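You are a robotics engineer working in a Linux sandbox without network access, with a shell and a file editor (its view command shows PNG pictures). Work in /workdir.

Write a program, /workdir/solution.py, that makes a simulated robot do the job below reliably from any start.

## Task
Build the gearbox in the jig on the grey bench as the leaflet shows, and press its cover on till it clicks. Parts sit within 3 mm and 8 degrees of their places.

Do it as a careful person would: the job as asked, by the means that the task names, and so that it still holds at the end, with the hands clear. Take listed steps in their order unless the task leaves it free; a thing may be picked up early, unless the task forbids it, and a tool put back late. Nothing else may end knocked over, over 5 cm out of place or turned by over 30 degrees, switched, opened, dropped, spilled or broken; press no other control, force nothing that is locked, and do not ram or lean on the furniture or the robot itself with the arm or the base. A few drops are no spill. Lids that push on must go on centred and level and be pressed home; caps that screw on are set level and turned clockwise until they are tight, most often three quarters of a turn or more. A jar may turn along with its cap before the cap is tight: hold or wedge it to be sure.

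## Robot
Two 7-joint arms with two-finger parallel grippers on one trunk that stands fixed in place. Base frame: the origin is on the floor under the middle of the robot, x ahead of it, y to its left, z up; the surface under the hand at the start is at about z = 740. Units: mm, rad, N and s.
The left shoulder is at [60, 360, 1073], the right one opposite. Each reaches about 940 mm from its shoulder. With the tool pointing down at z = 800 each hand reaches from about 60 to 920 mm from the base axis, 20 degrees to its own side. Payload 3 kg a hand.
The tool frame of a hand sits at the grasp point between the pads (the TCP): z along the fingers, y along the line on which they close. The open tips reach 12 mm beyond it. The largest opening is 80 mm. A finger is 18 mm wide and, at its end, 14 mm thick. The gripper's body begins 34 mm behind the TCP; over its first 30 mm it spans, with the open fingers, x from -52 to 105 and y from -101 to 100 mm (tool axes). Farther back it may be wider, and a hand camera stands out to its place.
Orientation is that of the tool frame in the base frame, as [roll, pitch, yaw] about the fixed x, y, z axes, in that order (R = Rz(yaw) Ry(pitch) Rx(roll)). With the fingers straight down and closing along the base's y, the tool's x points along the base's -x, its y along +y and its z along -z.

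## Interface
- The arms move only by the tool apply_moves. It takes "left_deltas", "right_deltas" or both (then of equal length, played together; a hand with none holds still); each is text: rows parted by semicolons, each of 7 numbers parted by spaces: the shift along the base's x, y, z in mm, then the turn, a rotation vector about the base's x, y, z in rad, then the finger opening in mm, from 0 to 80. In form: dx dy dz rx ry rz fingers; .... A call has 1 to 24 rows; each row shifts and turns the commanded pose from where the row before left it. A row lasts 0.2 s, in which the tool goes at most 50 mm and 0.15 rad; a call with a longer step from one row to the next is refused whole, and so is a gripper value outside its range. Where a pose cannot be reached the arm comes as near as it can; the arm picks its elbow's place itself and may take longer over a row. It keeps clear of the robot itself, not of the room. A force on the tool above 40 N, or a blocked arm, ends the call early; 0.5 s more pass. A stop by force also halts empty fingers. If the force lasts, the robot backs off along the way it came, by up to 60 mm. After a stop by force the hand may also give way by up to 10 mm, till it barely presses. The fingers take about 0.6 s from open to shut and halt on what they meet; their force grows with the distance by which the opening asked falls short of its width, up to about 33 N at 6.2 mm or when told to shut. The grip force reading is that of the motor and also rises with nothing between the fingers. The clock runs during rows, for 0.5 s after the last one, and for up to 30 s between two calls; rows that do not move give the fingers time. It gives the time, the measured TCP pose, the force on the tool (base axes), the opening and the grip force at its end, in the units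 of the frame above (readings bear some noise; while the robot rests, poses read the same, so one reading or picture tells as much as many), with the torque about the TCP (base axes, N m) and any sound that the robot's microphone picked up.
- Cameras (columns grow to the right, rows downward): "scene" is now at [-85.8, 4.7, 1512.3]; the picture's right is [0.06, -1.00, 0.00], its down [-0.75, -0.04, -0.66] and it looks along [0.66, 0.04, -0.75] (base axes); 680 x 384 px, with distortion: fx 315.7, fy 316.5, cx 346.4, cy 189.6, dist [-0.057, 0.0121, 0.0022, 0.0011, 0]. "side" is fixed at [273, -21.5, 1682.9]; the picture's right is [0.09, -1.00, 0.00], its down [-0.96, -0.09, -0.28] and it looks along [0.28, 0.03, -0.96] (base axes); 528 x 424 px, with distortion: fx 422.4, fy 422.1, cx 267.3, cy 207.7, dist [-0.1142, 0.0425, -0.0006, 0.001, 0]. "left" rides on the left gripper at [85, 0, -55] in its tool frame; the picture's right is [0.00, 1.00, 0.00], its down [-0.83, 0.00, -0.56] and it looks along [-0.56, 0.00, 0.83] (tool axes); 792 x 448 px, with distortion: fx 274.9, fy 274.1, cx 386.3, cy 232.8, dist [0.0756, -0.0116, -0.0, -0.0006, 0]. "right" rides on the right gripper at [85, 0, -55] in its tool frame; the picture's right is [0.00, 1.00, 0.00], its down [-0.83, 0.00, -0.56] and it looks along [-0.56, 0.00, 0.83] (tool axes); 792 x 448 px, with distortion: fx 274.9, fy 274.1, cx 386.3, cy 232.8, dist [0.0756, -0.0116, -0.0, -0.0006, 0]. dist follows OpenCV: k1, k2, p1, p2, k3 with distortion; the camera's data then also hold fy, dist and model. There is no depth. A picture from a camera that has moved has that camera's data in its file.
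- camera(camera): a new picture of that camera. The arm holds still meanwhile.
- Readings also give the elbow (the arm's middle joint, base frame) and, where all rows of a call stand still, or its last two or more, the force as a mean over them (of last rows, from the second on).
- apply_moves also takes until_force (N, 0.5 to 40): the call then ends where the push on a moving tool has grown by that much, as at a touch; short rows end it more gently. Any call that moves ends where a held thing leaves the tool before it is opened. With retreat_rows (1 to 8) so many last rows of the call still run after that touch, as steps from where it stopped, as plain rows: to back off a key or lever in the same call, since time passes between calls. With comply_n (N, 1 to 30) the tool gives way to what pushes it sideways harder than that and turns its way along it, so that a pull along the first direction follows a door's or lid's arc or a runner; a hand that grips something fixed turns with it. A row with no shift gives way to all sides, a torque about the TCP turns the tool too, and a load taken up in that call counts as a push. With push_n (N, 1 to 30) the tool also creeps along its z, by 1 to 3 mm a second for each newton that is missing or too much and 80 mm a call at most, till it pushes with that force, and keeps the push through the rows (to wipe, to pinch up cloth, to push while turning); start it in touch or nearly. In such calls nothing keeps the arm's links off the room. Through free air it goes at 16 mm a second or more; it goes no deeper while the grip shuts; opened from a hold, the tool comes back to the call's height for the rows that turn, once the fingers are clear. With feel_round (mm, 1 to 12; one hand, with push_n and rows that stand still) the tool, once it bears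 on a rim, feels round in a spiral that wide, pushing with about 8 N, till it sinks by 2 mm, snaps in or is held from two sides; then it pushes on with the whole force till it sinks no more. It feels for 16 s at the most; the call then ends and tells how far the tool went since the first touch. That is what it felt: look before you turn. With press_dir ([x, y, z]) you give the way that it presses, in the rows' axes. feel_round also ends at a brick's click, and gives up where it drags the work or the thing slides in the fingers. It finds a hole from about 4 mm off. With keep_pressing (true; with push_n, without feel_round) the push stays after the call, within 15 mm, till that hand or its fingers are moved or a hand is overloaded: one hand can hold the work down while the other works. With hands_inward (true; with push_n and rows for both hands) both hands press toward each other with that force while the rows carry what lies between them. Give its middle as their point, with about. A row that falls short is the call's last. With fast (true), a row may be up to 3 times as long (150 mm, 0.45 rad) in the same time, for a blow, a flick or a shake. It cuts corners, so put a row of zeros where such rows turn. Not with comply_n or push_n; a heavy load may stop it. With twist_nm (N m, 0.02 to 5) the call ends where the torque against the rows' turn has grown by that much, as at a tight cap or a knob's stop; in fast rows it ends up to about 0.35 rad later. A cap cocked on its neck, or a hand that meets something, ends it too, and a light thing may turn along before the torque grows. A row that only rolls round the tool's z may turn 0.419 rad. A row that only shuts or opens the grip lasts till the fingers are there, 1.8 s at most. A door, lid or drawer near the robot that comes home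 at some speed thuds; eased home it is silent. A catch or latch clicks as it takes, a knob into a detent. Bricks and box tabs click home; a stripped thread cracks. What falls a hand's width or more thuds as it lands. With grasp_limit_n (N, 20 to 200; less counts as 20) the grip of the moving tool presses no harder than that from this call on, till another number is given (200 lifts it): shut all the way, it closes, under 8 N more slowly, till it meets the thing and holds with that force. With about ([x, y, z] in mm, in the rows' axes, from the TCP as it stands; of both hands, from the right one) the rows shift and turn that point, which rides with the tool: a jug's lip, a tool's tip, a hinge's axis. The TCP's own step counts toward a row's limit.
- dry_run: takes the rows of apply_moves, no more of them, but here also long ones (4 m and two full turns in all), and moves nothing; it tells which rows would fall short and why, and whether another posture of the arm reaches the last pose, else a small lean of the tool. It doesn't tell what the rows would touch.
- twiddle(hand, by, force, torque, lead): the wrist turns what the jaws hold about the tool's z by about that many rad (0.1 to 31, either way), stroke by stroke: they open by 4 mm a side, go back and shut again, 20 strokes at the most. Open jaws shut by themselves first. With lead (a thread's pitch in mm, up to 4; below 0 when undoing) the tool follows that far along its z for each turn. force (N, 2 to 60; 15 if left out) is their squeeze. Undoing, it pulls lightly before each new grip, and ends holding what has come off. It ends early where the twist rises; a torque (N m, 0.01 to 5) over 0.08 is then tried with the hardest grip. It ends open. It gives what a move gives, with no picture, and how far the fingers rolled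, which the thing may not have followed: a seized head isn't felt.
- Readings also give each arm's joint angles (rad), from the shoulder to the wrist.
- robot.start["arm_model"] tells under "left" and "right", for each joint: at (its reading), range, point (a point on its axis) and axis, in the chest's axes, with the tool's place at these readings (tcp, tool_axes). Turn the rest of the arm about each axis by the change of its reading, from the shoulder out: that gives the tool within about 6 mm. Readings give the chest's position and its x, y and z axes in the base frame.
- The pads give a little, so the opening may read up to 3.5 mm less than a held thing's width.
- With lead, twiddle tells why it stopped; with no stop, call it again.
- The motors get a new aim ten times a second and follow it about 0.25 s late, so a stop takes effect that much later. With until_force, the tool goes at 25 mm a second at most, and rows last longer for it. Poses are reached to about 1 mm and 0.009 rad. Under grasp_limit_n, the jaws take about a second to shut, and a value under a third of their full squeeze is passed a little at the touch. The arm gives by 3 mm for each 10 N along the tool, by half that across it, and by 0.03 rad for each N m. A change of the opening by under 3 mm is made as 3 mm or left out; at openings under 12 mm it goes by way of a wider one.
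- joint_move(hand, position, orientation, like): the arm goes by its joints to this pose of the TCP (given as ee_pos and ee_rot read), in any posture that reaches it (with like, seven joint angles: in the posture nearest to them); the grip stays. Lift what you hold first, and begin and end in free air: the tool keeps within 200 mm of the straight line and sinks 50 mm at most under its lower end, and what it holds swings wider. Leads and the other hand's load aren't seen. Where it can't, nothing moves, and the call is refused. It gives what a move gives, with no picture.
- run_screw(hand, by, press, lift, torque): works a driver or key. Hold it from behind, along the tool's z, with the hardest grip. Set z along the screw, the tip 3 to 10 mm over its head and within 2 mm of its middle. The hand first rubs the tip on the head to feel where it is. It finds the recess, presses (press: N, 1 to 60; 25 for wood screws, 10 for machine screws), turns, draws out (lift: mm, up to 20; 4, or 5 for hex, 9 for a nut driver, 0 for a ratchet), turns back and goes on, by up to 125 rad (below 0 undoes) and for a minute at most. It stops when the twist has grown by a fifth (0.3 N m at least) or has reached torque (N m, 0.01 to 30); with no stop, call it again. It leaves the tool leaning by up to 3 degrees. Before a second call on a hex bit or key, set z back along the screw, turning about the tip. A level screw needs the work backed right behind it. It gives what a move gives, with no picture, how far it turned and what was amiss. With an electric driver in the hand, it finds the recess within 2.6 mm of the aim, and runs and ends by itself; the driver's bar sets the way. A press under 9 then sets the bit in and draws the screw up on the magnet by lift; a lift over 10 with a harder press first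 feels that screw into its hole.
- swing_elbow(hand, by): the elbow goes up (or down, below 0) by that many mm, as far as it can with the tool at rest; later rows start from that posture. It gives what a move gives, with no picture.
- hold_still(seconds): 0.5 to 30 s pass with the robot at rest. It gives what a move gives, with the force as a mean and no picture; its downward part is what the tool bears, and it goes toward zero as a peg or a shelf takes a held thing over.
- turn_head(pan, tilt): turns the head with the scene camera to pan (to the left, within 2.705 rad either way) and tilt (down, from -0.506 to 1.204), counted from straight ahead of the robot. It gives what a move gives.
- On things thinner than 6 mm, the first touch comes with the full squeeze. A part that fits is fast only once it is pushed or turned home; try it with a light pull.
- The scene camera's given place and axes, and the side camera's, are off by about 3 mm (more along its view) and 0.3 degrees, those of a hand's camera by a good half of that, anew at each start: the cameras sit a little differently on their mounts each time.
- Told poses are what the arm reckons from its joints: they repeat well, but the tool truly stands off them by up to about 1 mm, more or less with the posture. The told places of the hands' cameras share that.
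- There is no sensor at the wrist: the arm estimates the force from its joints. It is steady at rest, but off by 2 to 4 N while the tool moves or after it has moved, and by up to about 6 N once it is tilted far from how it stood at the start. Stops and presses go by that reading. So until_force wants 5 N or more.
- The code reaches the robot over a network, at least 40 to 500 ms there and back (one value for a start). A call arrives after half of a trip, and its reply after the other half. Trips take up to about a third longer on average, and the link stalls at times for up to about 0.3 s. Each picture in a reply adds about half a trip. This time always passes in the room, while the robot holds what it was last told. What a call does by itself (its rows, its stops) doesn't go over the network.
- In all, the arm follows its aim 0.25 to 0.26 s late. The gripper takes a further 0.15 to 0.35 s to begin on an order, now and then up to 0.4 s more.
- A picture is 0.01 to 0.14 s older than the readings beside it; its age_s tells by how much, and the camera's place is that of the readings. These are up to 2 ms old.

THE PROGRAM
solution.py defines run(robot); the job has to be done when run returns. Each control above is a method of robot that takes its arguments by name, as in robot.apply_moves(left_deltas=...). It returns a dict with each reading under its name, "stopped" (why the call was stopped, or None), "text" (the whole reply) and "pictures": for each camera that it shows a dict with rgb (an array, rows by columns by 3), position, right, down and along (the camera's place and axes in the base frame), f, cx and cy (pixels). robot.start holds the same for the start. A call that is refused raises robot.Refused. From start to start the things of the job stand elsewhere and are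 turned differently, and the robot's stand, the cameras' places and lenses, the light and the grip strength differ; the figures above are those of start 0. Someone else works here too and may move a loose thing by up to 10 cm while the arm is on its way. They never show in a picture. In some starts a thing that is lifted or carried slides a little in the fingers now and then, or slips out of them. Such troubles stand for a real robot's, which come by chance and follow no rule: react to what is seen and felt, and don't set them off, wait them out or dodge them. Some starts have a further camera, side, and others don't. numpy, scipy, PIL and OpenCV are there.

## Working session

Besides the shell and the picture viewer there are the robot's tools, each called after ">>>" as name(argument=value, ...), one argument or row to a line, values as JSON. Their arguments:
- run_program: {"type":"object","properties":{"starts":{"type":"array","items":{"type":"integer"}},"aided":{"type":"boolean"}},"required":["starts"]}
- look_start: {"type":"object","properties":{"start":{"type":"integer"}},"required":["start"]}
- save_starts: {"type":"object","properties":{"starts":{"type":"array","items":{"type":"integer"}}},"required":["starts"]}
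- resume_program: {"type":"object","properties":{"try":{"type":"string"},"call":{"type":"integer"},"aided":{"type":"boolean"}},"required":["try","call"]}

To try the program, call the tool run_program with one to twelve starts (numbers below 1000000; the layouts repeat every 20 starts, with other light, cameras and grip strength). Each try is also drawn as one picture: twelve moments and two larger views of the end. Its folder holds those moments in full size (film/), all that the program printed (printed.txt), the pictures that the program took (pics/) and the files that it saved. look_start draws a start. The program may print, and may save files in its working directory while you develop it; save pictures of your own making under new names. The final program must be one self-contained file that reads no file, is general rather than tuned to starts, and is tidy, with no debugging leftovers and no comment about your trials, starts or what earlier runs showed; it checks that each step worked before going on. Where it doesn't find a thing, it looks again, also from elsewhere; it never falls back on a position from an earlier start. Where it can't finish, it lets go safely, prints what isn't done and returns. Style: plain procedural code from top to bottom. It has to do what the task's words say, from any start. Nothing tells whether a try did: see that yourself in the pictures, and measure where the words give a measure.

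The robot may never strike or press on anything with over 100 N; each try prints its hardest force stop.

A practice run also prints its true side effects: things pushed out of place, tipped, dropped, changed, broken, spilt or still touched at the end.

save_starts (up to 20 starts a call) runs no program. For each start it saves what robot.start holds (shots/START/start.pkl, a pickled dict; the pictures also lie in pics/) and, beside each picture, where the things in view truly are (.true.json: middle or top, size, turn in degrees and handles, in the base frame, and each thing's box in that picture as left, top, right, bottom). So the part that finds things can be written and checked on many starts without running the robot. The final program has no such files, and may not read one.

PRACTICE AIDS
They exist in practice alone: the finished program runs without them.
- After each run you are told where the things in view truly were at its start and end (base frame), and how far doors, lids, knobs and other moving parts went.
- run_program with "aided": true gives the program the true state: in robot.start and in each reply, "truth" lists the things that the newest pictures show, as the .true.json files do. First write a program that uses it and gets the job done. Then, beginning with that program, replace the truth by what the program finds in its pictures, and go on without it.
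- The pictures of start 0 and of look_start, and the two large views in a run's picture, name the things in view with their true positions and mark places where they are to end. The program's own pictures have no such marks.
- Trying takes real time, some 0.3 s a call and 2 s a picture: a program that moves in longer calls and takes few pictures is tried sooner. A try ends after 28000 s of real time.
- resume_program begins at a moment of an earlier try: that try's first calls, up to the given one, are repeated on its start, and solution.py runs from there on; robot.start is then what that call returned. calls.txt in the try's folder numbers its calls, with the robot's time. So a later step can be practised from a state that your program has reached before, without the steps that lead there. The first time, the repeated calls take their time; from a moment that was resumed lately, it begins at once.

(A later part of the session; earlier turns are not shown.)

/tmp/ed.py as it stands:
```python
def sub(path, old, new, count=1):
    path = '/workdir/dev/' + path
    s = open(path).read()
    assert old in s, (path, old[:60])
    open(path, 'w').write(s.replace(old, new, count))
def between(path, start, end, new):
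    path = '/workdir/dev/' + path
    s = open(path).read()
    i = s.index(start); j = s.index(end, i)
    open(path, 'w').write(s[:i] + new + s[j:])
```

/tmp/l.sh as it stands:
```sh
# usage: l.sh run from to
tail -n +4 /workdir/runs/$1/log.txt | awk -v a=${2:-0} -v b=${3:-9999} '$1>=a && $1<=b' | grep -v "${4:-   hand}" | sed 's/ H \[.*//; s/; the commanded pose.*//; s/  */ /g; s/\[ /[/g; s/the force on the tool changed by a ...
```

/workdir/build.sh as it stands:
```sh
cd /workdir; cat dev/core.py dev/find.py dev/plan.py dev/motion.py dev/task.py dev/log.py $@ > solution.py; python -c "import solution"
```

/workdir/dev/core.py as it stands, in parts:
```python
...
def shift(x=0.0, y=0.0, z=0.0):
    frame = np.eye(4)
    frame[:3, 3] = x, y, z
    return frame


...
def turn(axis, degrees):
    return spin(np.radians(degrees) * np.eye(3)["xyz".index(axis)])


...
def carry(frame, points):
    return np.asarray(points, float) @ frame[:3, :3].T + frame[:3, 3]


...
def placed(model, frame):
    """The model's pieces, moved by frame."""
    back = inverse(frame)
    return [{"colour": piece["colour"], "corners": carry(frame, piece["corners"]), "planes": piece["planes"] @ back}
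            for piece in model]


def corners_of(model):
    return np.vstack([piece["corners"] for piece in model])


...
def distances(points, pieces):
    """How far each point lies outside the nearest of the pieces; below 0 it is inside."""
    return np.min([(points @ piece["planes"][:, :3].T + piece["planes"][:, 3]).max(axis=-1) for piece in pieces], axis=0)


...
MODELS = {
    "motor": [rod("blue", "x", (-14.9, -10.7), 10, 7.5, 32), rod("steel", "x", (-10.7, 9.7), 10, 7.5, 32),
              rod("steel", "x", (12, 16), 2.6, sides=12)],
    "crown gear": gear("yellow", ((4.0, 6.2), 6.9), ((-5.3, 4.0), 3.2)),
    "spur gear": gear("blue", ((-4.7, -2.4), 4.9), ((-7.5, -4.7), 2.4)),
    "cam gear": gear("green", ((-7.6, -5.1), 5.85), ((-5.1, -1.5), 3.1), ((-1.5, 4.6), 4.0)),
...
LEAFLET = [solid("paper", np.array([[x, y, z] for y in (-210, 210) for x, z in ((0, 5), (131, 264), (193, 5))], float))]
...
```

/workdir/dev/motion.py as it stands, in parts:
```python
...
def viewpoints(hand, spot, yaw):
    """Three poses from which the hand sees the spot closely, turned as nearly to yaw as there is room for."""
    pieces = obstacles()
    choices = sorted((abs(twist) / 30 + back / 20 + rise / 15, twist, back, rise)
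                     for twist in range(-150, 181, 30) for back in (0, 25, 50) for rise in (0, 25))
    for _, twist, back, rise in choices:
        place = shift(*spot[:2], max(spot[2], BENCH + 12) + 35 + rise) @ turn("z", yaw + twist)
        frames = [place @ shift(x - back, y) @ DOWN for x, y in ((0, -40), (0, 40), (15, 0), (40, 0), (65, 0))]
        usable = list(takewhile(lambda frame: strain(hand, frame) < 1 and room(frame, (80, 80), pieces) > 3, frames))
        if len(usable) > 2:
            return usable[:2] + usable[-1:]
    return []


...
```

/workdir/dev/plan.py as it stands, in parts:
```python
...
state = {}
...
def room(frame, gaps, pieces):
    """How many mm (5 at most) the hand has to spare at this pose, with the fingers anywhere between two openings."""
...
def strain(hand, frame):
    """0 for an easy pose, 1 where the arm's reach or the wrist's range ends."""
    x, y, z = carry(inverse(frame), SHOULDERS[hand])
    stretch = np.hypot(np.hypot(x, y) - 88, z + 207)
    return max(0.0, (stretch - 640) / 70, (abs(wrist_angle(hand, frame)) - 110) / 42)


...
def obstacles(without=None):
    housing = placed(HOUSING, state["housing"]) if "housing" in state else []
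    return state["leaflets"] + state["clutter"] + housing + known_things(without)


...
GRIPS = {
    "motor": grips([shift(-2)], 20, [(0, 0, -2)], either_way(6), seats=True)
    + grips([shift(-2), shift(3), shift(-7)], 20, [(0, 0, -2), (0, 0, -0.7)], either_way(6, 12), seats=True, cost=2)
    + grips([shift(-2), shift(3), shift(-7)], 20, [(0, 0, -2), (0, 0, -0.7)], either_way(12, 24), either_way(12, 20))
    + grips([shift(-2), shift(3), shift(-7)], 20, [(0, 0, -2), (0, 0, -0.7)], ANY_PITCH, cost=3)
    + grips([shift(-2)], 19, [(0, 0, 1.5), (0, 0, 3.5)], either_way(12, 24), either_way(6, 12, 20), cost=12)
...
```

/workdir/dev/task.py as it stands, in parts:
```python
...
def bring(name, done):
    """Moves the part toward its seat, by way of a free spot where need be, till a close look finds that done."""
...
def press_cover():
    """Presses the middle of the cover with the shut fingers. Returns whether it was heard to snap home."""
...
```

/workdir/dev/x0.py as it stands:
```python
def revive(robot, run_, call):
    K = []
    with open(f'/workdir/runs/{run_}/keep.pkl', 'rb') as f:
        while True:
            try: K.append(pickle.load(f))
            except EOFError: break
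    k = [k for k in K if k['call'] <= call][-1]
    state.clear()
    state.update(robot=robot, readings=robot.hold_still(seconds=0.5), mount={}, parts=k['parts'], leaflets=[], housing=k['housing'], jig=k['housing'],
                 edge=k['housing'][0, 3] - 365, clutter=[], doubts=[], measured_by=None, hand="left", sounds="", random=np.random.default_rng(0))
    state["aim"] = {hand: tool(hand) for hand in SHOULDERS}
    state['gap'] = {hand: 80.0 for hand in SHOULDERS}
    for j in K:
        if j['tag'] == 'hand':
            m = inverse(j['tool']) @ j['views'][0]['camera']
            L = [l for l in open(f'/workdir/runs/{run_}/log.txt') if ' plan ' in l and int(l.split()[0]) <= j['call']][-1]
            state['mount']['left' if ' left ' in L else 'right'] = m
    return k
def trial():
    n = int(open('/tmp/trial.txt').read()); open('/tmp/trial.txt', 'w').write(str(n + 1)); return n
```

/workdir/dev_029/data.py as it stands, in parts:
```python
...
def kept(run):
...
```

```bash
cd /workdir; sh /tmp/l.sh 040_start45 440 680 xxx; echo; sh /tmp/l.sh 040_start51 380 500 xxx
```

```text
 447 638 look lever left ['0.47'] at [738.2 113.1 751.2] moved [-8. 1.1 3.3 -2.6 -3.6 1.4] T[-166.1 -65.4 -3.2] y-133 t53
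 447 638 .. look_at ['lever', 'left'] False
 478 710 look lever left ['0.46'] at [741.3 98. 746.8] moved [-0.7 -0.7 0.6 1.5 -14.3 5.4] T[-169.4 -50.3 1. ] y-133 t53
 478 710 .. look_at ['lever', 'left', 0] False
 485 720 look lever left ['0.72'] at [578.9 47.1 747. ] moved [-0.2 -0. -0.3 -1.4 -1.8 -1.3] T[-0.1 -0.1 0.6] y-133 t53
 485 720 .. search ['lever'] True
 494 731 look lever left ['0.77', '0.73'] at [578.5 47.2 747.3] moved [0.1 -0.5 -0.1 -1.5 0.3 1.4] T[0.2 -0.2 0.4] y-133 t53
 496 731 plan lever left RELAY c23.2 (28.6, 34.6) take [572.6 42.1 761.5] y-19 p26 r4 put [484.8 -27.2 756.2] y6 p-24 r0 drop -8.4
 499 760 hand [0.2 0.1 0.4] [0. 0.1 0. ] 0.85 gap 34.6 T[0.2 -0.2 0.4] y-133 t53 
 517 782 .. take ['lever'] None
 527 799 look lever left ['0.83', '0.78'] at [578. 48.9 746.5] moved [-0.6 -0.1 -1.8 -1.9 -2. 1. ] T[0.6 -0.7 1.2] y-131 t56
 529 799 plan lever left RELAY c24.0 (28.6, 34.6) take [571.9 43.6 760.6] y162 p-25 r-4 put [484.5 -27.2 755.7] y-173 p26 r0 drop -8.2
 532 820 hand [0.4 0.3 -0.6] [0. 0. -0.] 0.46 gap 34.6 T[0.6 -0.7 1.2] y-131 t56 
 538 828 .. take ['lever'] None
 549 849 look lever right ['0.63', '0.58'] at [579.7 50.2 747.4] moved [-2.3 -0. 0.6 1. 0. -1.9] T[-1. -0. 0.2] y-132 t56
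 551 849 plan lever right RELAY c23.3 (28.6, 34.6) take [574.3 45.2 761.9] y-18 p28 r2 put [484.8 -27.2 756.2] y6 p-24 r0 drop -8.4
 554 872 hand [0.1 -0.2 0.4] [0. -0.1 -0. ] 0.68 gap 34.6 T[-1. -0. 0.2] y-132 t56 
 559 880 .. take ['lever'] None
 569 898 look lever right ['0.11', '0.97'] at [533.1 64.8 743.5] moved [20.9 -26.6 -35.5 -31.3 -144.2 42.5] T[-0.2 0.6 -0.4] y17 t90
 576 921 look lever right ['0.90'] at [533. 64.9 743.5] moved [-0.2 -0.1 0.1 -0.3 -1.2 1.3] T[-0. 0.4 -0.3] y17 t90
 578 921 plan lever right RELAY c68.3 (13, 19) take [527.5 60.2 754.2] y-163 p-2 r0 put [495.1 -13. 754.1] y90 p0 r0 drop -14.6
 581 928 hand [0.5 0.2 0.5] [-0. -0. -0.] 0.83 gap 18.5 T[-0. 0.4 -0.3] y17 t90 
 589 937 hand [0.1 0.5 0.6] [-0. 0.1 0. ] 0.46 gap 12.2 T[0.2 0. -0.2] y16 t87 
 592 944 hand [0.1 0.4 0.5] [-0. 0.3 0. ] 0.98 gap 12.2 T[-0.8 -1.4 -0. ] y-90 t88 
 604 966 look lever right ['0.93'] at [499.1 -20.4 744. ] moved [0.7 -1.1 0.1 0.5 -0.3 5.3] T[-1.4 0.4 -0.6] y-90 t89
 606 966 plan lever right RELAY c46.8 (28.6, 34.6) take [503.3 -25.3 756.9] y25 p45 r1 put [299.8 -25.2 755.9] y-2 p-42 r0 drop -4.8
 609 977 hand [0.4 -0.4 0.1] [-0.1 0.3 0. ] 0.74 gap 34.6 T[-1.4 0.4 -0.6] y-90 t89 
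 624 994 hand [0.1 -0.1 0.1] [-0.1 0.2 0. ] 0.70 gap 27.3 T[-1.4 0.4 -0.6] y-91 t89 
 628 1003 hand [0. -0.4 0.5] [0.1 0.2 0.1] 0.98 gap 27.3 T[-0.3 -0.2 -0.6] y-92 t26 
 647 1030 look lever right ['0.98'] at [313.7 -19.7 750. ] moved [1.4 0.9 -3.1 2.4 -2.7 -1.4] T[-0.6 0.1 -0.4] y-92 t25
 649 1030 plan lever right seat c1.3 (6.4, 12.4) take [313.1 -26.3 760.7] y87 p-22 r-1 put [621.4 -34.2 774.6] y89 p0 r0 drop 4.0
 652 1036 hand [-0.3 0.1 1.6] [-0.1 0. -0.1] 0.99 gap 12.2 T[-0.6 0.1 -0.4] y-92 t25 
 658 1043 hand [-0. 0. 0.9] [-0.1 0. 0. ] 0.99 gap 5.6 T[-1.3 0.1 -0.4] y-91 t24 
 661 1048 hand [-0.1 -0.9 0.7] [-0. 0. 0.1] 0.94 gap 5.6 T[-0.3 0.4 -2.7] y-89 t3 Hagain [1.2 0.2 0.2] 0.97
 674 1066 look lever right ['0.75', '0.69'] SEAT [-0.6 0.2 -0.1 3.1 -0. 0.6] T[-1.2 -0.2 -0.6] y-90 t0

 394 482 .. settle ['left'] False
 403 493 look lever left ['0.89'] SEAT [0.5 0.2 0.4 0.6 0.5 0.8] T[-0. -0.2 0.1] y-90 t0
 410 501 look motor left ['1.01'] SEAT [-0.5 0.7 -0.6 -0. 0.2 0. ] T[-0.4 0.1 0.2] y-90 t0
 417 509 look crown gear left ['0.86'] SEAT [-0.3 0.4 0.5 -0.8 -0.1 -0.3] T[0. -0.2 -0.8] y-90 t22
 424 517 look spur gear left ['0.95'] SEAT [0.2 0.7 0.1 0.8 -0.1 -0.6] T[-0.3 0. -0.2] y-91 t22
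 431 525 look cam gear left ['0.98'] SEAT [0.2 0.5 -0.1 -0.2 -0.1 -1.3] T[-0. 0.3 -0.3] y-91 t22
 438 532 look plunger left ['1.01'] SEAT [0.2 -0.3 0.3 -0.2 -0.3 0.3] T[0.1 0.5 -0.5] y90 t0
 445 541 look lever left ['0.86'] SEAT [0.5 0.1 0. 0.9 -1. 1. ] T[-0. -0.1 0.1] y-90 t0
 462 566 look cover right ['1.02'] at [673.5 -184.7 740.7] moved [-0.1 -0.5 -0.8 -0.2 0. -0.1] T[-0.6 -0.3 -1.4] y-96 t0
 464 566 plan cover right seat c1.2 (24, 30) take [674.1 -181.8 756.6] y83 p0 r1 put [665.8 33.1 779.6] y90 p0 r0 drop 3.0
 467 570 hand [-0.1 -0.2 0.3] [0.2 0.3 0. ] 0.97 gap 30.2 T[-0.6 -0.3 -1.4] y-96 t0 
 472 576 .. settle ['right'] False
 473 577 .. take ['cover'] None
 477 581 .. travel ['right'] False
 481 585 look cover right ['1.02'] at [673.8 -184.8 740.8] moved [0.1 0.4 0. 3.8 0.1 -0. ] T[-0.6 -0.2 -1.5] y-96 t0
 483 585 plan cover right seat c1.7 (24, 30) take [676.8 -165.1 756.7] y83 p0 r3 put [665.8 50.1 779.6] y90 p0 r0 drop 3.0
 486 590 hand [-0.1 0. 0.3] [-0.5 0. -0.2] 0.97 gap 30.2 T[-0.6 -0.2 -1.5] y-96 t0 
 499 603 hand [-0.2 -0.1 0.3] [0.6 -0.1 0.5] 0.96 gap 23.4 T[0.5 -0.3 -0.4] y-96 t0 
```

```bash
cd /tmp; cat > e1.py <<'E'
from ed import *
sub('motion.py', 'for back in (0, 25, 50) for rise', 'for back in range(0, 126, 25) for rise')
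E
python e1.py; cd /workdir; cat > dev/x.py <<'E'
def run(robot):
    k = revive(robot, '040_start56', 576)
    L = shift(994, 50, 740) @ turn('z', -99 + 90) @ shift(-96.5)
    state['leaflets'] = placed(LEAFLET, L @ shift(-3))
    state['parts']['cover'] = k['frame']; state['hand'] = 'right'
    print(bring('cover', seated), press_cover())
E
sh build.sh dev/x0.py dev/x.py
```

```text
(no output)
```

>>> resume_program(
  try="040_start56",
  call=576,
  aided=true,
)

```text
start 56: the program ran to its end; ended at 1050 s after 9 calls; force stops 0; side effects: none; picture: runs/041_start56/film.png
truly, at the start (base frame, mm): pinion motor middle [596.0, 63.0, 748.0], turned -36.0 degrees; yellow crown gear middle [761.0, 215.0, 745.0], turned 145.0 degrees; blue spur gear middle [675.0, 197.0, 760.0], turned -90.0 degrees; green cam gear middle [675.0, 113.0, 760.0], turned -90.0 degrees; white plunger middle [675.0, -160.0, 757.0], turned 90.0 degrees; black lever middle [792.0, 82.0, 747.0], turned -133.0 degrees; labelled cover middle [777.0, -62.0, 744.0], turned -91.0 degrees; pond disc middle [700.0, -405.0, 754.0], turned -90.0 degrees; orange fish middle [830.0, -360.0, 759.0], turned -140.0 degrees; open housing middle [715.0, -20.0, 754.0], turned -90.0 degrees; orange fish middle [830.0, -404.0, 759.0], turned -90.0 degrees; orange fish middle [830.0, -448.0, 759.0], turned -40.0 degrees; purple fish middle [830.0, -492.0, 759.0], turned -115.0 degrees
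truly, at the end (base frame, mm): pinion motor middle [714.0, 17.0, 757.0], turned -89.0 degrees; yellow crown gear middle [714.0, -2.0, 758.0], turned -90.0 degrees; blue spur gear middle [714.0, -11.0, 758.0], turned -90.0 degrees; green cam gear middle [714.0, -19.0, 758.0], turned 89.0 degrees; white plunger middle [714.0, -56.0, 754.0], turned 94.0 degrees; black lever middle [720.0, -38.0, 757.0], turned -89.0 degrees; labelled cover middle [850.0, -93.0, 744.0], turned -91.0 degrees; open housing middle [714.0, -20.0, 754.0], turned -90.0 degrees; orange fish middle [830.0, -360.0, 759.0], turned -140.0 degrees; gearbox leaflet middle [994.0, 50.0, 873.0], turned -99.0 degrees; orange fish middle [830.0, -404.0, 759.0], turned -90.0 degrees; pond disc middle [700.0, -405.0, 754.0], turned -90.0 degrees; orange fish middle [830.0, -448.0, 759.0], turned -40.0 degrees; purple fish middle [830.0, -492.0, 759.0], turned -115.0 degrees; purple fish middle [830.0, -536.0, 759.0], turned -65.0 degrees
False False
```

```bash
cd /workdir; cut -c1-200 runs/041_start56/log.txt
```

```text
   0 1046 look cover right ['1.03'] at [849.3 -94.2 740.1] moved [ 0.1 -0.5  0.6  0.3 -0.6 -0.8] T[ 0.7  1.2 -0.8] y-91 t0 H [714.2 -20.4 759.9]
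   0 1046 NO PLAN cover
   0 1046 .. nudge ['cover'] False
   0 1050 .. travel ['right'] False
```

```bash
cat > /tmp/v.py <<'E'
import sys; sys.path.insert(0,'/workdir/dev')
from data import *
exec(open('/workdir/dev/find.py').read()); exec(open('/workdir/dev/plan.py').read())
k=kept('041_start56')[-1]
L = shift(994, 50, 740) @ turn('z', -99 + 90) @ shift(-96.5)
state.update(housing=k['housing'],parts=k['parts'],edge=350,doubts=[],clutter=[],leaflets=placed(LEAFLET,L@shift(-3)))
F=k['frame']; state['parts']['cover']=F; P=obstacles('cover')
print(F[:3], distances(carry(F,corners_of(MODELS['cover'])),state['leaflets']).min())
for h in GRIPS['cover']:
    t=F@h['take']
    if h['width']>70 and min(strain('left',t),strain('right',t))<1.6:
        print(t[:3,3].round(),t[:3,2].round(2),t[:3,0].round(2),'room %.1f %.1f'%(room(t,(72.1,75.6),P),room(t,(72.1,75.6),[])),'strain %.2f %.2f'%(strain('left',t),strain('right',t)))
E
OMP_NUM_THREADS=1 python /tmp/v.py
```

```text
[[ -0.03   1.    -0.   849.3 ]
 [ -1.    -0.03   0.   -94.17]
 [  0.     0.     1.   740.06]] 4.849442278662195
[859. -76. 759.] [ 0.71 -0.02 -0.7 ] [-0.7   0.02 -0.71] room -32.0 -32.0 strain 1.47 0.60
[859. -76. 759.] [ 0.71 -0.02 -0.7 ] [ 0.7  -0.02  0.71] room -1.4 4.0 strain 1.47 0.60
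[861. -76. 759.] [ 0.59 -0.02 -0.81] [-0.81  0.02 -0.59] room -14.8 -14.8 strain 1.61 0.73
[861. -76. 759.] [ 0.59 -0.02 -0.81] [ 0.81 -0.02  0.59] room -4.2 3.3 strain 1.61 0.73
[864. -76. 758.] [ 0.46 -0.02 -0.89] [-0.89  0.02 -0.46] room -6.6 2.8 strain 1.82 0.93
[864. -76. 758.] [ 0.46 -0.02 -0.89] [ 0.89 -0.02  0.46] room -20.6 2.8 strain 1.82 0.93
[866. -76. 757.] [ 0.31 -0.01 -0.95] [-0.95  0.03 -0.31] room -8.7 2.2 strain 2.10 1.21
[866. -76. 757.] [ 0.31 -0.01 -0.95] [ 0.95 -0.03  0.31] room -40.4 2.2 strain 2.10 1.21
[867. -76. 756.] [ 0.16 -0.01 -0.99] [-0.99  0.03 -0.16] room -14.8 1.8 strain 2.44 1.56
[867. -76. 756.] [ 0.16 -0.01 -0.99] [ 0.99 -0.03  0.16] room -59.2 1.8 strain 2.44 1.56
[831. -75. 754.] [ 0. -0. -1.] [-1.    0.03 -0.  ] room 1.3 1.3 strain 2.34 1.46
[831. -75. 754.] [ 0. -0. -1.] [ 1.   -0.03  0.  ] room -42.5 1.3 strain 2.34 1.46
```

```bash
cd /workdir; sh build.sh; cp -r dev dev_041
```

```text
(no output)
```

>>> run_program(
  starts=[60,61,62,63,64,65,66,67,68,69,70,71],
  aided=true,
)

```text
start 60: the program ran to its end; ended at 784 s after 575 calls; force stops 1, the hardest at 40 N; side effects: none; picture: runs/042_start60/film.png
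truly, at the start (base frame, mm): pinion motor middle [470.0, 147.0, 748.0], turned 16.0 degrees; yellow crown gear middle [730.0, 86.0, 745.0], turned -7.0 degrees; blue spur gear middle [575.0, 197.0, 760.0], turned -90.0 degrees; green cam gear middle [575.0, 113.0, 760.0], turned -90.0 degrees; white plunger middle [575.0, -160.0, 757.0], turned 90.0 degrees; black lever middle [560.0, -256.0, 747.0], turned 8.0 degrees; labelled cover middle [715.0, -112.0, 744.0], turned -69.0 degrees; open housing middle [615.0, -20.0, 754.0], turned -90.0 degrees; pond disc middle [600.0, -405.0, 754.0], turned -90.0 degrees; gearbox leaflet middle [891.0, 45.0, 873.0], turned -83.0 degrees; orange fish middle [730.0, -360.0, 759.0], turned -140.0 degrees; orange fish middle [730.0, -404.0, 759.0], turned -90.0 degrees; orange fish middle [730.0, -448.0, 759.0], turned -40.0 degrees
truly, at the end (base frame, mm): pinion motor middle [616.0, 17.0, 757.0], turned -90.0 degrees; yellow crown gear middle [615.0, -2.0, 758.0], turned -90.0 degrees; blue spur gear middle [615.0, -10.0, 758.0], turned -91.0 degrees; green cam gear middle [615.0, -20.0, 758.0], turned -90.0 degrees; white plunger middle [613.0, -56.0, 754.0], turned 93.0 degrees; labelled cover middle [615.0, -20.0, 764.0], turned -92.0 degrees; game tub middle [615.0, -619.0, 755.0], turned -90.0 degrees; game motor middle [566.0, -781.0, 748.0], turned -4.0 degrees; pond disc middle [600.0, -405.0, 754.0], turned -90.0 degrees; purple fish middle [730.0, -580.0, 759.0], turned -15.0 degrees; purple fish middle [730.0, -536.0, 759.0], turned -65.0 degrees
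The gearbox is built and its cover has clicked.

start 61: the program ran to its end; ended at 356 s after 257 calls; force stops 0; side effects: none; picture: runs/042_start61/film.png
truly, at the start (base frame, mm): pinion motor middle [695.0, 93.0, 748.0], turned -93.0 degrees; yellow crown gear middle [758.0, 156.0, 745.0], turned -52.0 degrees; blue spur gear middle [625.0, 197.0, 760.0], turned -90.0 degrees; green cam gear middle [625.0, 113.0, 760.0], turned -90.0 degrees; white plunger middle [625.0, -160.0, 757.0], turned 90.0 degrees; black lever middle [648.0, -272.0, 747.0], turned 60.0 degrees; labelled cover middle [725.0, -185.0, 754.0], turned -90.0 degrees; open housing middle [665.0, -20.0, 754.0], turned -90.0 degrees; pond disc middle [650.0, -405.0, 754.0], turned -90.0 degrees; orange fish middle [780.0, -360.0, 759.0], turned -140.0 degrees; orange fish middle [780.0, -404.0, 759.0], turned -90.0 degrees
truly, at the end (base frame, mm): pinion motor middle [666.0, 18.0, 757.0], turned -90.0 degrees; yellow crown gear middle [665.0, -2.0, 758.0], turned -91.0 degrees; blue spur gear middle [665.0, -11.0, 758.0], turned -89.0 degrees; green cam gear middle [661.0, -20.0, 758.0], turned -93.0 degrees; white plunger middle [625.0, -160.0, 757.0], turned 90.0 degrees; black lever middle [648.0, -272.0, 747.0], turned 60.0 degrees; labelled cover middle [725.0, -185.0, 754.0], turned -90.0 degrees; game motor middle [616.0, -781.0, 748.0], turned -4.0 degrees; game tub middle [665.0, -620.0, 755.0], turned -90.0 degrees; pond disc middle [650.0, -405.0, 754.0], turned -90.0 degrees
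Not finished: the cam gear is not in its place.

start 62: the program ran to its end; ended at 717 s after 530 calls; force stops 0; side effects: none; picture: runs/042_start62/film.png
truly, at the start (base frame, mm): pinion motor middle [585.0, 300.0, 748.0], turned 87.0 degrees; yellow crown gear middle [727.0, 32.0, 745.0], turned -119.0 degrees; blue spur gear middle [625.0, 247.0, 760.0], turned -90.0 degrees; green cam gear middle [625.0, 163.0, 760.0], turned -90.0 degrees; white plunger middle [625.0, -110.0, 757.0], turned 90.0 degrees; black lever middle [524.0, -110.0, 747.0], turned -74.0 degrees; labelled cover middle [682.0, -182.0, 744.0], turned -82.0 degrees; pond disc middle [650.0, -355.0, 754.0], turned -90.0 degrees; orange fish middle [780.0, -310.0, 759.0], turned -140.0 degrees; orange fish middle [780.0, -354.0, 759.0], turned -90.0 degrees; orange fish middle [780.0, -398.0, 759.0], turned -40.0 degrees; purple fish middle [780.0, -442.0, 759.0], turned -115.0 degrees; purple fish middle [780.0, -486.0, 759.0], turned -65.0 degrees; gearbox leaflet middle [925.0, -49.0, 873.0], turned -101.0 degrees; open housing middle [665.0, 30.0, 754.0], turned -90.0 degrees; purple fish middle [780.0, -530.0, 759.0], turned -15.0 degrees
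truly, at the end (base frame, mm): pinion motor middle [666.0, 68.0, 757.0], turned -89.0 degrees; yellow crown gear middle [666.0, 48.0, 758.0], turned -88.0 degrees; green cam gear middle [665.0, 32.0, 758.0], turned -90.0 degrees; white plunger middle [664.0, -6.0, 754.0], turned 92.0 degrees; black lever middle [671.0, 13.0, 757.0], turned -92.0 degrees; labelled cover middle [665.0, 31.0, 764.0], turned -90.0 degrees; game motor middle [616.0, -731.0, 748.0], turned -4.0 degrees; game tub middle [665.0, -570.0, 755.0], turned -90.0 degrees
The gearbox is built and its cover has clicked.

start 63: the program ran to its end; ended at 821 s after 482 calls; force stops 0; side effects: none; picture: runs/042_start63/film.png
truly, at the start (base frame, mm): pinion motor middle [569.0, -111.0, 748.0], turned -70.0 degrees; yellow crown gear middle [655.0, -194.0, 745.0], turned 126.0 degrees; blue spur gear middle [675.0, 97.0, 760.0], turned -90.0 degrees; green cam gear middle [675.0, 13.0, 760.0], turned -90.0 degrees; white plunger middle [675.0, -260.0, 757.0], turned 90.0 degrees; black lever middle [700.0, -257.0, 748.0], turned -128.0 degrees; labelled cover middle [775.0, -324.0, 754.0], turned -92.0 degrees; pond disc middle [700.0, -505.0, 754.0], turned -90.0 degrees; orange fish middle [830.0, -460.0, 759.0], turned -140.0 degrees; orange fish middle [830.0, -504.0, 759.0], turned -90.0 degrees; orange fish middle [830.0, -548.0, 759.0], turned -40.0 degrees; purple fish middle [830.0, -592.0, 759.0], turned -115.0 degrees; open housing middle [715.0, -120.0, 754.0], turned -90.0 degrees; game tub middle [715.0, -719.0, 755.0], turned -90.0 degrees; purple fish middle [830.0, -636.0, 759.0], turned -65.0 degrees
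truly, at the end (base frame, mm): pinion motor middle [715.0, -82.0, 757.0], turned -90.0 degrees; yellow crown gear middle [715.0, -103.0, 758.0], turned -90.0 degrees; blue spur gear middle [715.0, -111.0, 758.0], turned -89.0 degrees; green cam gear middle [715.0, -119.0, 758.0], turned -90.0 degrees; white plunger middle [715.0, -156.0, 754.0], turned 90.0 degrees; black lever middle [721.0, -137.0, 757.0], turned -90.0 degrees; labelled cover middle [715.0, -120.0, 764.0], turned -89.0 degrees; pond disc middle [700.0, -505.0, 754.0], turned -90.0 degrees
The gearbox is built and its cover has clicked.

start 64: the program ran to its end; ended at 891 s after 644 calls; force stops 0; side effects: none; picture: runs/042_start64/film.png
truly, at the start (base frame, mm): pinion motor middle [583.0, 64.0, 748.0], turned 60.0 degrees; yellow crown gear middle [549.0, -114.0, 745.0], turned 71.0 degrees; blue spur gear middle [625.0, 247.0, 760.0], turned -90.0 degrees; green cam gear middle [625.0, 163.0, 760.0], turned -90.0 degrees; white plunger middle [625.0, -110.0, 757.0], turned 90.0 degrees; black lever middle [684.0, -160.0, 747.0], turned 144.0 degrees; labelled cover middle [745.0, -130.0, 750.0], turned -91.0 degrees; pond disc middle [650.0, -355.0, 754.0], turned -90.0 degrees; orange fish middle [780.0, -310.0, 759.0], turned -140.0 degrees; orange fish middle [780.0, -354.0, 759.0], turned -90.0 degrees; open housing middle [665.0, 30.0, 754.0], turned -90.0 degrees; orange fish middle [780.0, -398.0, 759.0], turned -40.0 degrees; purple fish middle [780.0, -442.0, 759.0], turned -115.0 degrees; purple fish middle [780.0, -486.0, 759.0], turned -65.0 degrees; gearbox leaflet middle [921.0, 17.0, 873.0], turned -102.0 degrees; purple fish middle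 [780.0, -530.0, 759.0], turned -15.0 degrees
truly, at the end (base frame, mm): pinion motor middle [665.0, 69.0, 757.0], turned -90.0 degrees; yellow crown gear middle [666.0, 49.0, 758.0], turned -88.0 degrees; blue spur gear middle [666.0, 40.0, 758.0], turned -92.0 degrees; green cam gear middle [666.0, 32.0, 758.0], turned -88.0 degrees; white plunger middle [666.0, -4.0, 754.0], turned 94.0 degrees; black lever middle [671.0, 13.0, 757.0], turned -88.0 degrees; labelled cover middle [665.0, 31.0, 764.0], turned -90.0 degrees; game motor middle [616.0, -731.0, 748.0], turned -4.0 degrees; game tub middle [665.0, -569.0, 755.0], turned -90.0 degrees
The gearbox is built and its cover has clicked.

start 65: the program ran to its end; ended at 1551 s after 812 calls; force stops 0; side effects: none; picture: runs/042_start65/film.png
truly, at the start (base frame, mm): pinion motor middle [494.0, 156.0, 748.0], turned 74.0 degrees; yellow crown gear middle [521.0, -63.0, 745.0], turned -56.0 degrees; blue spur gear middle [575.0, 197.0, 760.0], turned -90.0 degrees; green cam gear middle [575.0, 113.0, 760.0], turned -90.0 degrees; white plunger middle [575.0, -160.0, 757.0], turned 90.0 degrees; black lever middle [575.0, 44.0, 746.0], turned -133.0 degrees; labelled cover middle [631.0, -186.0, 744.0], turned -94.0 degrees; open housing middle [615.0, -20.0, 754.0], turned -90.0 degrees; pond disc middle [600.0, -405.0, 754.0], turned -90.0 degrees; orange fish middle [730.0, -360.0, 759.0], turned -140.0 degrees; orange fish middle [730.0, -404.0, 759.0], turned -90.0 degrees; gearbox leaflet middle [839.0, -17.0, 873.0], turned -94.0 degrees; orange fish middle [730.0, -448.0, 759.0], turned -40.0 degrees
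truly, at the end (base frame, mm): pinion motor middle [615.0, 17.0, 757.0], turned -90.0 degrees; yellow crown gear middle [615.0, -3.0, 758.0], turned -91.0 degrees; blue spur gear middle [615.0, -11.0, 758.0], turned 88.0 degrees; green cam gear middle [615.0, -20.0, 758.0], turned -90.0 degrees; white plunger middle [615.0, -56.0, 754.0], turned 90.0 degrees; black lever middle [574.0, 42.0, 743.0], turned -115.0 degrees; labelled cover middle [631.0, -186.0, 744.0], turned -94.0 degrees; game tub middle [615.0, -620.0, 755.0], turned -90.0 degrees; game motor middle [566.0, -781.0, 748.0], turned -4.0 degrees; pond disc middle [600.0, -405.0, 754.0], turned -90.0 degrees; purple fish middle [730.0, -580.0, 759.0], turned -15.0 degrees; purple fish middle [730.0, -536.0, 759.0], turned -65.0 degrees
Not finished: the lever is not in its place.

start 66: the program ran to its end; ended at 917 s after 698 calls; force stops 0; side effects: none; picture: runs/042_start66/film.png
truly, at the start (base frame, mm): pinion motor middle [504.0, 156.0, 748.0], turned 102.0 degrees; yellow crown gear middle [735.0, 118.0, 745.0], turned 48.0 degrees; blue spur gear middle [575.0, 197.0, 760.0], turned -90.0 degrees; green cam gear middle [575.0, 113.0, 760.0], turned -90.0 degrees; white plunger middle [575.0, -160.0, 757.0], turned 90.0 degrees; black lever middle [664.0, -26.0, 743.0], turned -146.0 degrees; labelled cover middle [739.0, -158.0, 744.0], turned -88.0 degrees; open housing middle [615.0, -20.0, 754.0], turned -90.0 degrees; pond disc middle [600.0, -405.0, 754.0], turned -90.0 degrees; orange fish middle [730.0, -360.0, 759.0], turned -140.0 degrees; orange fish middle [730.0, -404.0, 759.0], turned -90.0 degrees; orange fish middle [730.0, -448.0,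 759.0], turned -40.0 degrees; gearbox leaflet middle [892.0, -62.0, 873.0], turned -88.0 degrees
truly, at the end (base frame, mm): pinion motor middle [615.0, 18.0, 757.0], turned -91.0 degrees; yellow crown gear middle [616.0, -2.0, 758.0], turned -90.0 degrees; blue spur gear middle [616.0, -11.0, 758.0], turned -91.0 degrees; green cam gear middle [616.0, -19.0, 758.0], turned -91.0 degrees; white plunger middle [615.0, -54.0, 754.0], turned 90.0 degrees; black lever middle [621.0, -38.0, 757.0], turned -90.0 degrees; labelled cover middle [615.0, -19.0, 764.0], turned -90.0 degrees; game tub middle [615.0, -620.0, 755.0], turned -90.0 degrees; game motor middle [566.0, -781.0, 748.0], turned -4.0 degrees; pond disc middle [600.0, -405.0, 754.0], turned -90.0 degrees; purple fish middle [730.0, -580.0, 759.0], turned -15.0 degrees; purple fish middle [730.0, -536.0, 759.0], turned -65.0 degrees
The gearbox is built and its cover has clicked.

start 67: the program ran to its end; ended at 333 s after 192 calls; force stops 0; side effects: none; picture: runs/042_start67/film.png
truly, at the start (base frame, mm): pinion motor middle [540.0, 194.0, 748.0], turned 160.0 degrees; yellow crown gear middle [727.0, 16.0, 745.0], turned 161.0 degrees; blue spur gear middle [575.0, 97.0, 760.0], turned -90.0 degrees; green cam gear middle [575.0, 13.0, 760.0], turned -90.0 degrees; white plunger middle [575.0, -260.0, 757.0], turned 90.0 degrees; black lever middle [682.0, -77.0, 747.0], turned -20.0 degrees; labelled cover middle [628.0, -328.0, 744.0], turned -96.0 degrees; open housing middle [615.0, -120.0, 754.0], turned -90.0 degrees; orange fish middle [730.0, -460.0, 759.0], turned -140.0 degrees; pond disc middle [600.0, -505.0, 754.0], turned -90.0 degrees; orange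 fish middle [730.0, -504.0, 759.0], turned -90.0 degrees; gearbox leaflet middle [892.0, -193.0, 873.0], turned -95.0 degrees; orange fish middle [730.0, -548.0, 759.0], turned -40.0 degrees; purple fish middle [730.0, -592.0, 759.0], turned -115.0 degrees; small parts carton middle [945.0, 430.0, 805.0], turned -94.0 degrees; purple fish middle [730.0, -636.0, 759.0], turned -65.0 degrees
truly, at the end (base frame, mm): pinion motor middle [616.0, -83.0, 757.0], turned -90.0 degrees; yellow crown gear middle [616.0, -103.0, 758.0], turned -90.0 degrees; blue spur gear middle [576.0, 98.0, 753.0], turned -108.0 degrees; green cam gear middle [575.0, 13.0, 760.0], turned -90.0 degrees; white plunger middle [575.0, -260.0, 757.0], turned 90.0 degrees; black lever middle [682.0, -77.0, 747.0], turned -20.0 degrees; labelled cover middle [628.0, -328.0, 744.0], turned -96.0 degrees; pond disc middle [600.0, -505.0, 754.0], turned -90.0 degrees; game tub middle [615.0, -719.0, 755.0], turned -90.0 degrees; game motor middle [566.0, -881.0, 748.0], turned -4.0 degrees; purple fish middle [730.0, -592.0, 759.0], turned -115.0 degrees; purple fish middle [730.0, -636.0, 759.0], turned -65.0 degrees; orange fish middle [730.0, -548.0, 759.0], turned -40.0 degrees
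Not finished: the spur gear is not in its place.

start 68: the program ran to its end; ended at 669 s after 526 calls; force stops 0; side effects: none; picture: runs/042_start68/film.png
truly, at the start (base frame, mm): pinion motor middle [679.0, -17.0, 748.0], turned -135.0 degrees; yellow crown gear middle [714.0, 106.0, 745.0], turned 157.0 degrees; blue spur gear middle [575.0, 197.0, 760.0], turned -90.0 degrees; green cam gear middle [575.0, 113.0, 760.0], turned -90.0 degrees; white plunger middle [575.0, -160.0, 757.0], turned 90.0 degrees; black lever middle [625.0, -214.0, 747.0], turned -122.0 degrees; labelled cover middle [736.0, -196.0, 744.0], turned -90.0 degrees; open housing middle [615.0, -20.0, 754.0], turned -90.0 degrees; pond disc middle [600.0, -405.0, 754.0], turned -90.0 degrees; orange fish middle [730.0, -360.0, 759.0], turned -140.0 degrees; orange fish middle [730.0, -404.0, 759.0], turned -90.0 degrees
truly, at the end (base frame, mm): pinion motor middle [616.0, 17.0, 757.0], turned -88.0 degrees; yellow crown gear middle [616.0, -2.0, 758.0], turned -90.0 degrees; green cam gear middle [616.0, -20.0, 758.0], turned -90.0 degrees; white plunger middle [613.0, -59.0, 754.0], turned 89.0 degrees; black lever middle [621.0, -37.0, 757.0], turned -90.0 degrees; labelled cover middle [615.0, -20.0, 764.0], turned -90.0 degrees; game tub middle [615.0, -619.0, 755.0], turned -90.0 degrees; game motor middle [566.0, -781.0, 748.0], turned -4.0 degrees; pond disc middle [600.0, -405.0, 754.0], turned -90.0 degrees; purple fish middle [730.0, -580.0, 759.0], turned -15.0 degrees; purple fish middle [730.0, -536.0, 759.0], turned -65.0 degrees
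The gearbox is built and its cover has clicked.

start 69: the program ran to its end; ended at 932 s after 571 calls; force stops 0; side effects: none; picture: runs/042_start69/film.png
truly, at the start (base frame, mm): pinion motor middle [442.0, 298.0, 748.0], turned -120.0 degrees; yellow crown gear middle [737.0, 90.0, 745.0], turned 13.0 degrees; blue spur gear middle [575.0, 247.0, 760.0], turned -90.0 degrees; green cam gear middle [575.0, 163.0, 760.0], turned -90.0 degrees; white plunger middle [575.0, -110.0, 757.0], turned 90.0 degrees; black lever middle [498.0, 99.0, 747.0], turned -109.0 degrees; labelled cover middle [720.0, -37.0, 744.0], turned -95.0 degrees; orange fish middle [730.0, -310.0, 759.0], turned -140.0 degrees; pond disc middle [600.0, -355.0, 754.0], turned -90.0 degrees; orange fish middle [730.0, -354.0, 759.0], turned -90.0 degrees; open housing middle [615.0, 30.0, 754.0], turned -90.0 degrees; orange fish middle [730.0, -398.0, 759.0], turned -40.0 degrees; purple fish middle [730.0, -442.0, 759.0], turned -115.0 degrees; gearbox leaflet middle [883.0, 18.0, 873.0], turned -97.0 degrees
truly, at the end (base frame, mm): pinion motor middle [614.0, 68.0, 757.0], turned -90.0 degrees; green cam gear middle [615.0, 31.0, 758.0], turned -90.0 degrees; white plunger middle [615.0, -6.0, 754.0], turned 91.0 degrees; black lever middle [620.0, 12.0, 757.0], turned -90.0 degrees; labelled cover middle [615.0, 30.0, 764.0], turned -90.0 degrees; game motor middle [566.0, -731.0, 748.0], turned -4.0 degrees; game tub middle [615.0, -569.0, 755.0], turned -90.0 degrees; pond disc middle [600.0, -355.0, 754.0], turned -90.0 degrees; purple fish middle [730.0, -530.0, 759.0], turned -15.0 degrees
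The gearbox is built and its cover has clicked.

start 70: the program ran to its end; ended at 311 s after 226 calls; force stops 0; side effects: none; picture: runs/042_start70/film.png
truly, at the start (base frame, mm): pinion motor middle [597.0, 108.0, 748.0], turned -96.0 degrees; yellow crown gear middle [783.0, 163.0, 745.0], turned 127.0 degrees; blue spur gear middle [675.0, 297.0, 760.0], turned -90.0 degrees; green cam gear middle [675.0, 213.0, 760.0], turned -90.0 degrees; white plunger middle [675.0, -60.0, 757.0], turned 90.0 degrees; black lever middle [699.0, -123.0, 747.0], turned 87.0 degrees; labelled cover middle [737.0, -106.0, 744.0], turned -83.0 degrees; pond disc middle [700.0, -305.0, 754.0], turned -90.0 degrees; orange fish middle [830.0, -260.0, 759.0], turned -140.0 degrees; orange fish middle [830.0, -304.0, 759.0], turned -90.0 degrees; orange fish middle [830.0, -348.0, 759.0], turned -40.0 degrees; purple fish middle [830.0, -392.0, 759.0], turned -115.0 degrees; open housing middle [715.0, 80.0, 754.0], turned -90.0 degrees; purple fish middle [830.0, -436.0, 759.0], turned -65.0 degrees; game tub middle [715.0, -519.0, 755.0], turned -90.0 degrees; purple fish middle [830.0, -480.0, 759.0], turned -15.0 degrees
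truly, at the end (base frame, mm): pinion motor middle [715.0, 117.0, 757.0], turned -90.0 degrees; yellow crown gear middle [715.0, 98.0, 758.0], turned -90.0 degrees; blue spur gear middle [680.0, 297.0, 754.0], turned -90.0 degrees; green cam gear middle [675.0, 213.0, 760.0], turned -90.0 degrees; white plunger middle [675.0, -60.0, 757.0], turned 90.0 degrees; black lever middle [699.0, -123.0, 747.0], turned 87.0 degrees; labelled cover middle [737.0, -106.0, 744.0], turned -83.0 degrees; game motor middle [666.0, -680.0, 748.0], turned -4.0 degrees; game tub middle [715.0, -519.0, 755.0], turned -90.0 degrees
Not finished: the spur gear is not in its place.

start 71: the program ran to its end; ended at 689 s after 537 calls; force stops 0; side effects: none; picture: runs/042_start71/film.png
truly, at the start (base frame, mm): pinion motor middle [700.0, 175.0, 748.0], turned -172.0 degrees; yellow crown gear middle [600.0, 126.0, 745.0], turned 139.0 degrees; blue spur gear middle [625.0, 247.0, 760.0], turned -90.0 degrees; green cam gear middle [625.0, 163.0, 760.0], turned -90.0 degrees; white plunger middle [625.0, -110.0, 757.0], turned 90.0 degrees; black lever middle [715.0, 5.0, 747.0], turned 1.0 degrees; labelled cover middle [674.0, -184.0, 744.0], turned -96.0 degrees; pond disc middle [650.0, -355.0, 754.0], turned -90.0 degrees; orange fish middle [780.0, -310.0, 759.0], turned -140.0 degrees; open housing middle [665.0, 30.0, 754.0], turned -90.0 degrees; orange fish middle [780.0, -354.0, 759.0], turned -90.0 degrees; orange fish middle [780.0, -398.0, 759.0], turned -40.0 degrees
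truly, at the end (base frame, mm): pinion motor middle [665.0, 68.0, 757.0], turned -89.0 degrees; yellow crown gear middle [665.0, 48.0, 758.0], turned -89.0 degrees; blue spur gear middle [665.0, 40.0, 758.0], turned 91.0 degrees; green cam gear middle [666.0, 31.0, 758.0], turned -88.0 degrees; white plunger middle [664.0, -6.0, 754.0], turned 90.0 degrees; black lever middle [670.0, 13.0, 757.0], turned -93.0 degrees; labelled cover middle [665.0, 31.0, 764.0], turned -90.0 degrees; game motor middle [616.0, -731.0, 748.0], turned -4.0 degrees; game tub middle [665.0, -569.0, 755.0], turned -90.0 degrees
The gearbox is built and its cover has clicked.
```

```bash
cd /workdir; sh /tmp/l.sh 042_start61 215 999 xxx; echo; sh /tmp/l.sh 042_start67 140 999 xxx; echo; sh /tmp/l.sh 042_start70 150 999 xxx; echo;  sh /tmp/l.sh 042_start68 0 999 xxx | grep -A4 "plan plunger"; sh /tmp/l.sh 042_start68 | grep "look plunger"; sh /tmp/l.sh 042_start60 | grep -B2 -A3 "40 N"
```

```text
 230 314 look cam gear left ['0.92'] at [549.1 -20.3 744.6] moved [-0.2 1.2 -2. -10.9 0.2 -0.8] T[0.9 0.3 -0.6] y-94 t18
 232 314 plan cam gear left seat c0.1 (12.2, 18.2) take [550.2 -22.4 758.8] y-91 p0 r-10 put [662.8 -21.4 776.1] y-90 p0 r0 drop 4.0
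 235 319 hand [0.1 0. 0.1] [-0.2 -0. 0.1] 0.78 gap 18.7 T[0.9 0.3 -0.6] y-94 t18 
 242 327 hand [-0.1 0. 0.7] [-0. 0. -0.1] 0.52 gap 11.6 T[0.6 0.4 -0.5] y-94 t19 
 244 329 !!  {} stopped in row 7 (left hand): the held thing left the tool
 244 331 .. travel ['left', 'cam gear'] False
 255 343 look cam gear left ['0.42', '0.80'] SEAT [0.3 -3.9 0.1 -59.9 1.7 -3. ] T[0.6 -0.6 -0.4] y-93 t60
 255 343 NO PLAN cam gear
 255 343 .. nudge ['cam gear'] False
 257 356 end 904

 144 249 look crown gear left ['0.94'] SEAT [0.4 0.2 0.4 -2.1 0. -0.3] T[0.4 -0.6 0. ] y-90 t22
 160 271 look spur gear left ['0.98'] at [574.7 97.9 760.2] moved [-0.4 -0.8 0.4 -0.8 0. 0.2] T[0.3 -0.9 -0.2] y-90 t0
 162 271 plan spur gear left seat c7.1 (2.3, 8.3) take [570.9 93.4 775.7] y-89 p0 r1 put [612. -115.1 777.1] y-89 p0 r0 drop 4.0
 165 277 hand [-0. 0.1 0.1] [-0.1 -0. 0.1] 0.91 gap 9.1 T[0.3 -0.9 -0.2] y-90 t0 
 173 290 .. take ['spur gear'] None
 190 317 look spur gear right ['0.48', '0.90'] at [576.4 98.2 752.9] moved [-0.3 1.6 -7.4 46. -5.6 -12.4] T[-0.4 -0.2 0.1] y-108 t47
 190 317 NO PLAN spur gear
 190 317 .. nudge ['spur gear'] False
 192 333 end 779

 156 224 hand [-0.2 -0.4 -0.9] [-0.1 0. 0.1] 0.84 gap 1.2 T[-0.3 -0.2 -0.4] y-57 t25 
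 159 228 hand [-0.1 -0.5 -0.8] [-0. 0. 0.] 0.88 gap 1.2 T[-0.1 0.6 -0.6] y-91 t15 Hagain [-1. -0.2 -0.3] 0.92
 179 251 look crown gear left ['0.90'] SEAT [-0.3 -0.2 0.7 -2.2 0.2 -0.5] T[0.1 -0.6 -0.8] y-90 t22
 195 268 look spur gear left ['1.00'] at [675. 297.5 760.9] moved [-0.4 -0.5 0.4 -2. 0.1 2.5] T[0. -0.5 -0.9] y-90 t0
 197 268 plan spur gear left seat c7.1 (2.3, 8.3) take [671.1 292.9 776.4] y-89 p0 r1 put [711.7 85.2 777.6] y-90 p0 r0 drop 4.0
 200 273 hand [-0. -0.2 0.1] [-0.1 0. 0.1] 0.95 gap 7.6 T[0. -0.5 -0.9] y-90 t0 
 215 290 .. take ['spur gear'] None
 224 298 look spur gear left ['0.18', '0.81'] at [679.6 297. 754.6] moved [0.4 4.5 -6.4 60. -1.5 -2.5] T[0.4 -0. -0.6] y-90 t62
 224 298 NO PLAN spur gear
 224 298 .. nudge ['spur gear'] False
 226 311 end 733

 329 405 plan plunger left seat c1.1 (7.5, 13.5) take [575.1 -157.4 768.6] y-89 p0 r0 put [614.8 -53. 772.8] y-89 p0 r0 drop 7.0
 332 410 hand [0.2 -0.2 -0.9] [0. 0. -0.2] 0.92 gap 13.9 T[-0.1 -0.4 0.3] y90 t0 
 340 418 hand [0.1 0.1 0.3] [0. -0.1 -0.1] 0.70 gap 6.7 T[-0.1 -0.3 0.2] y90 t1 
 343 422 hand [0. 0.3 -1.3] [0. 0.1 0. ] 0.72 gap 6.7 T[-0.1 -0.1 -0.3] y90 t2 Hagain [0. 0.1 0. ] 0.79
 359 440 look plunger left ['0.98'] SEAT [0.3 -0.3 0.4 -0.4 -1. -0.1] T[0.2 -0.3 -0.3] y90 t0
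 327 405 look plunger left ['1.02'] at [575.1 -159.5 756.7] moved [0.3 -0.9 -0.3 -0. -0. 0.3] T[-0.1 -0.4 0.3] y90 t0
 359 440 look plunger left ['0.98'] SEAT [0.3 -0.3 0.4 -0.4 -1. -0.1] T[0.2 -0.3 -0.3] y90 t0
 443 556 look plunger right ['1.03'] SEAT [1. 0.1 0.4 -0.4 0. 1. ] T[-0.1 -0.4 -0.3] y91 t0
 570 774 press 5 10.1 None [-0.9, 0.0, 1.4]
 571 776 press 15 9.6 None [-5.4, -2.8, 14.6]
 572 776 !!  {'push_n': 25} stopped in row 6 (right hand): the force on the tool passed its limit at 40 N (the readings are from after the stop)
 572 778 press 25 9.0 snap [-1.6, -1.0, 3.3]
 575 784 end 1338
```

```bash
cd /workdir; cat > dev/x.py <<'E'
def run(robot):
    r = robot.start
    print({k: r[k] for k in r if k.startswith('left_') and 'joint' not in k and 'elbow' not in k})
    robot.camera(camera='left')
E
sh build.sh dev/x0.py dev/x.py; sed -n 164,174p runs/042_start67/calls.txt | tr '\n' ';'; sed -n 199,216p runs/042_start70/calls.txt | tr '\n' ';'
```

```text
164 277.2 s apply_moves;165 277.6 s camera;166 279.6 s apply_moves;167 280.9 s apply_moves;168 282.1 s apply_moves;169 283.4 s apply_moves;170 284.6 s apply_moves;171 286.3 s apply_moves;172 288.0 s apply_moves;173 289.6 s apply_moves;174 293.8 s apply_moves;199 272.6 s apply_moves;200 272.7 s camera;201 274.4 s apply_moves;202 275.4 s apply_moves;203 276.4 s apply_moves;204 277.4 s apply_moves;205 278.4 s apply_moves;206 279.4 s apply_moves;207 280.4 s apply_moves;208 281.4 s apply_moves;209 282.4 s apply_moves;210 283.4 s apply_moves;211 284.4 s apply_moves;212 285.4 s apply_moves;213 286.8 s apply_moves;214 288.2 s apply_moves;215 289.6 s apply_moves;216 289.9 s dry_run;
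```

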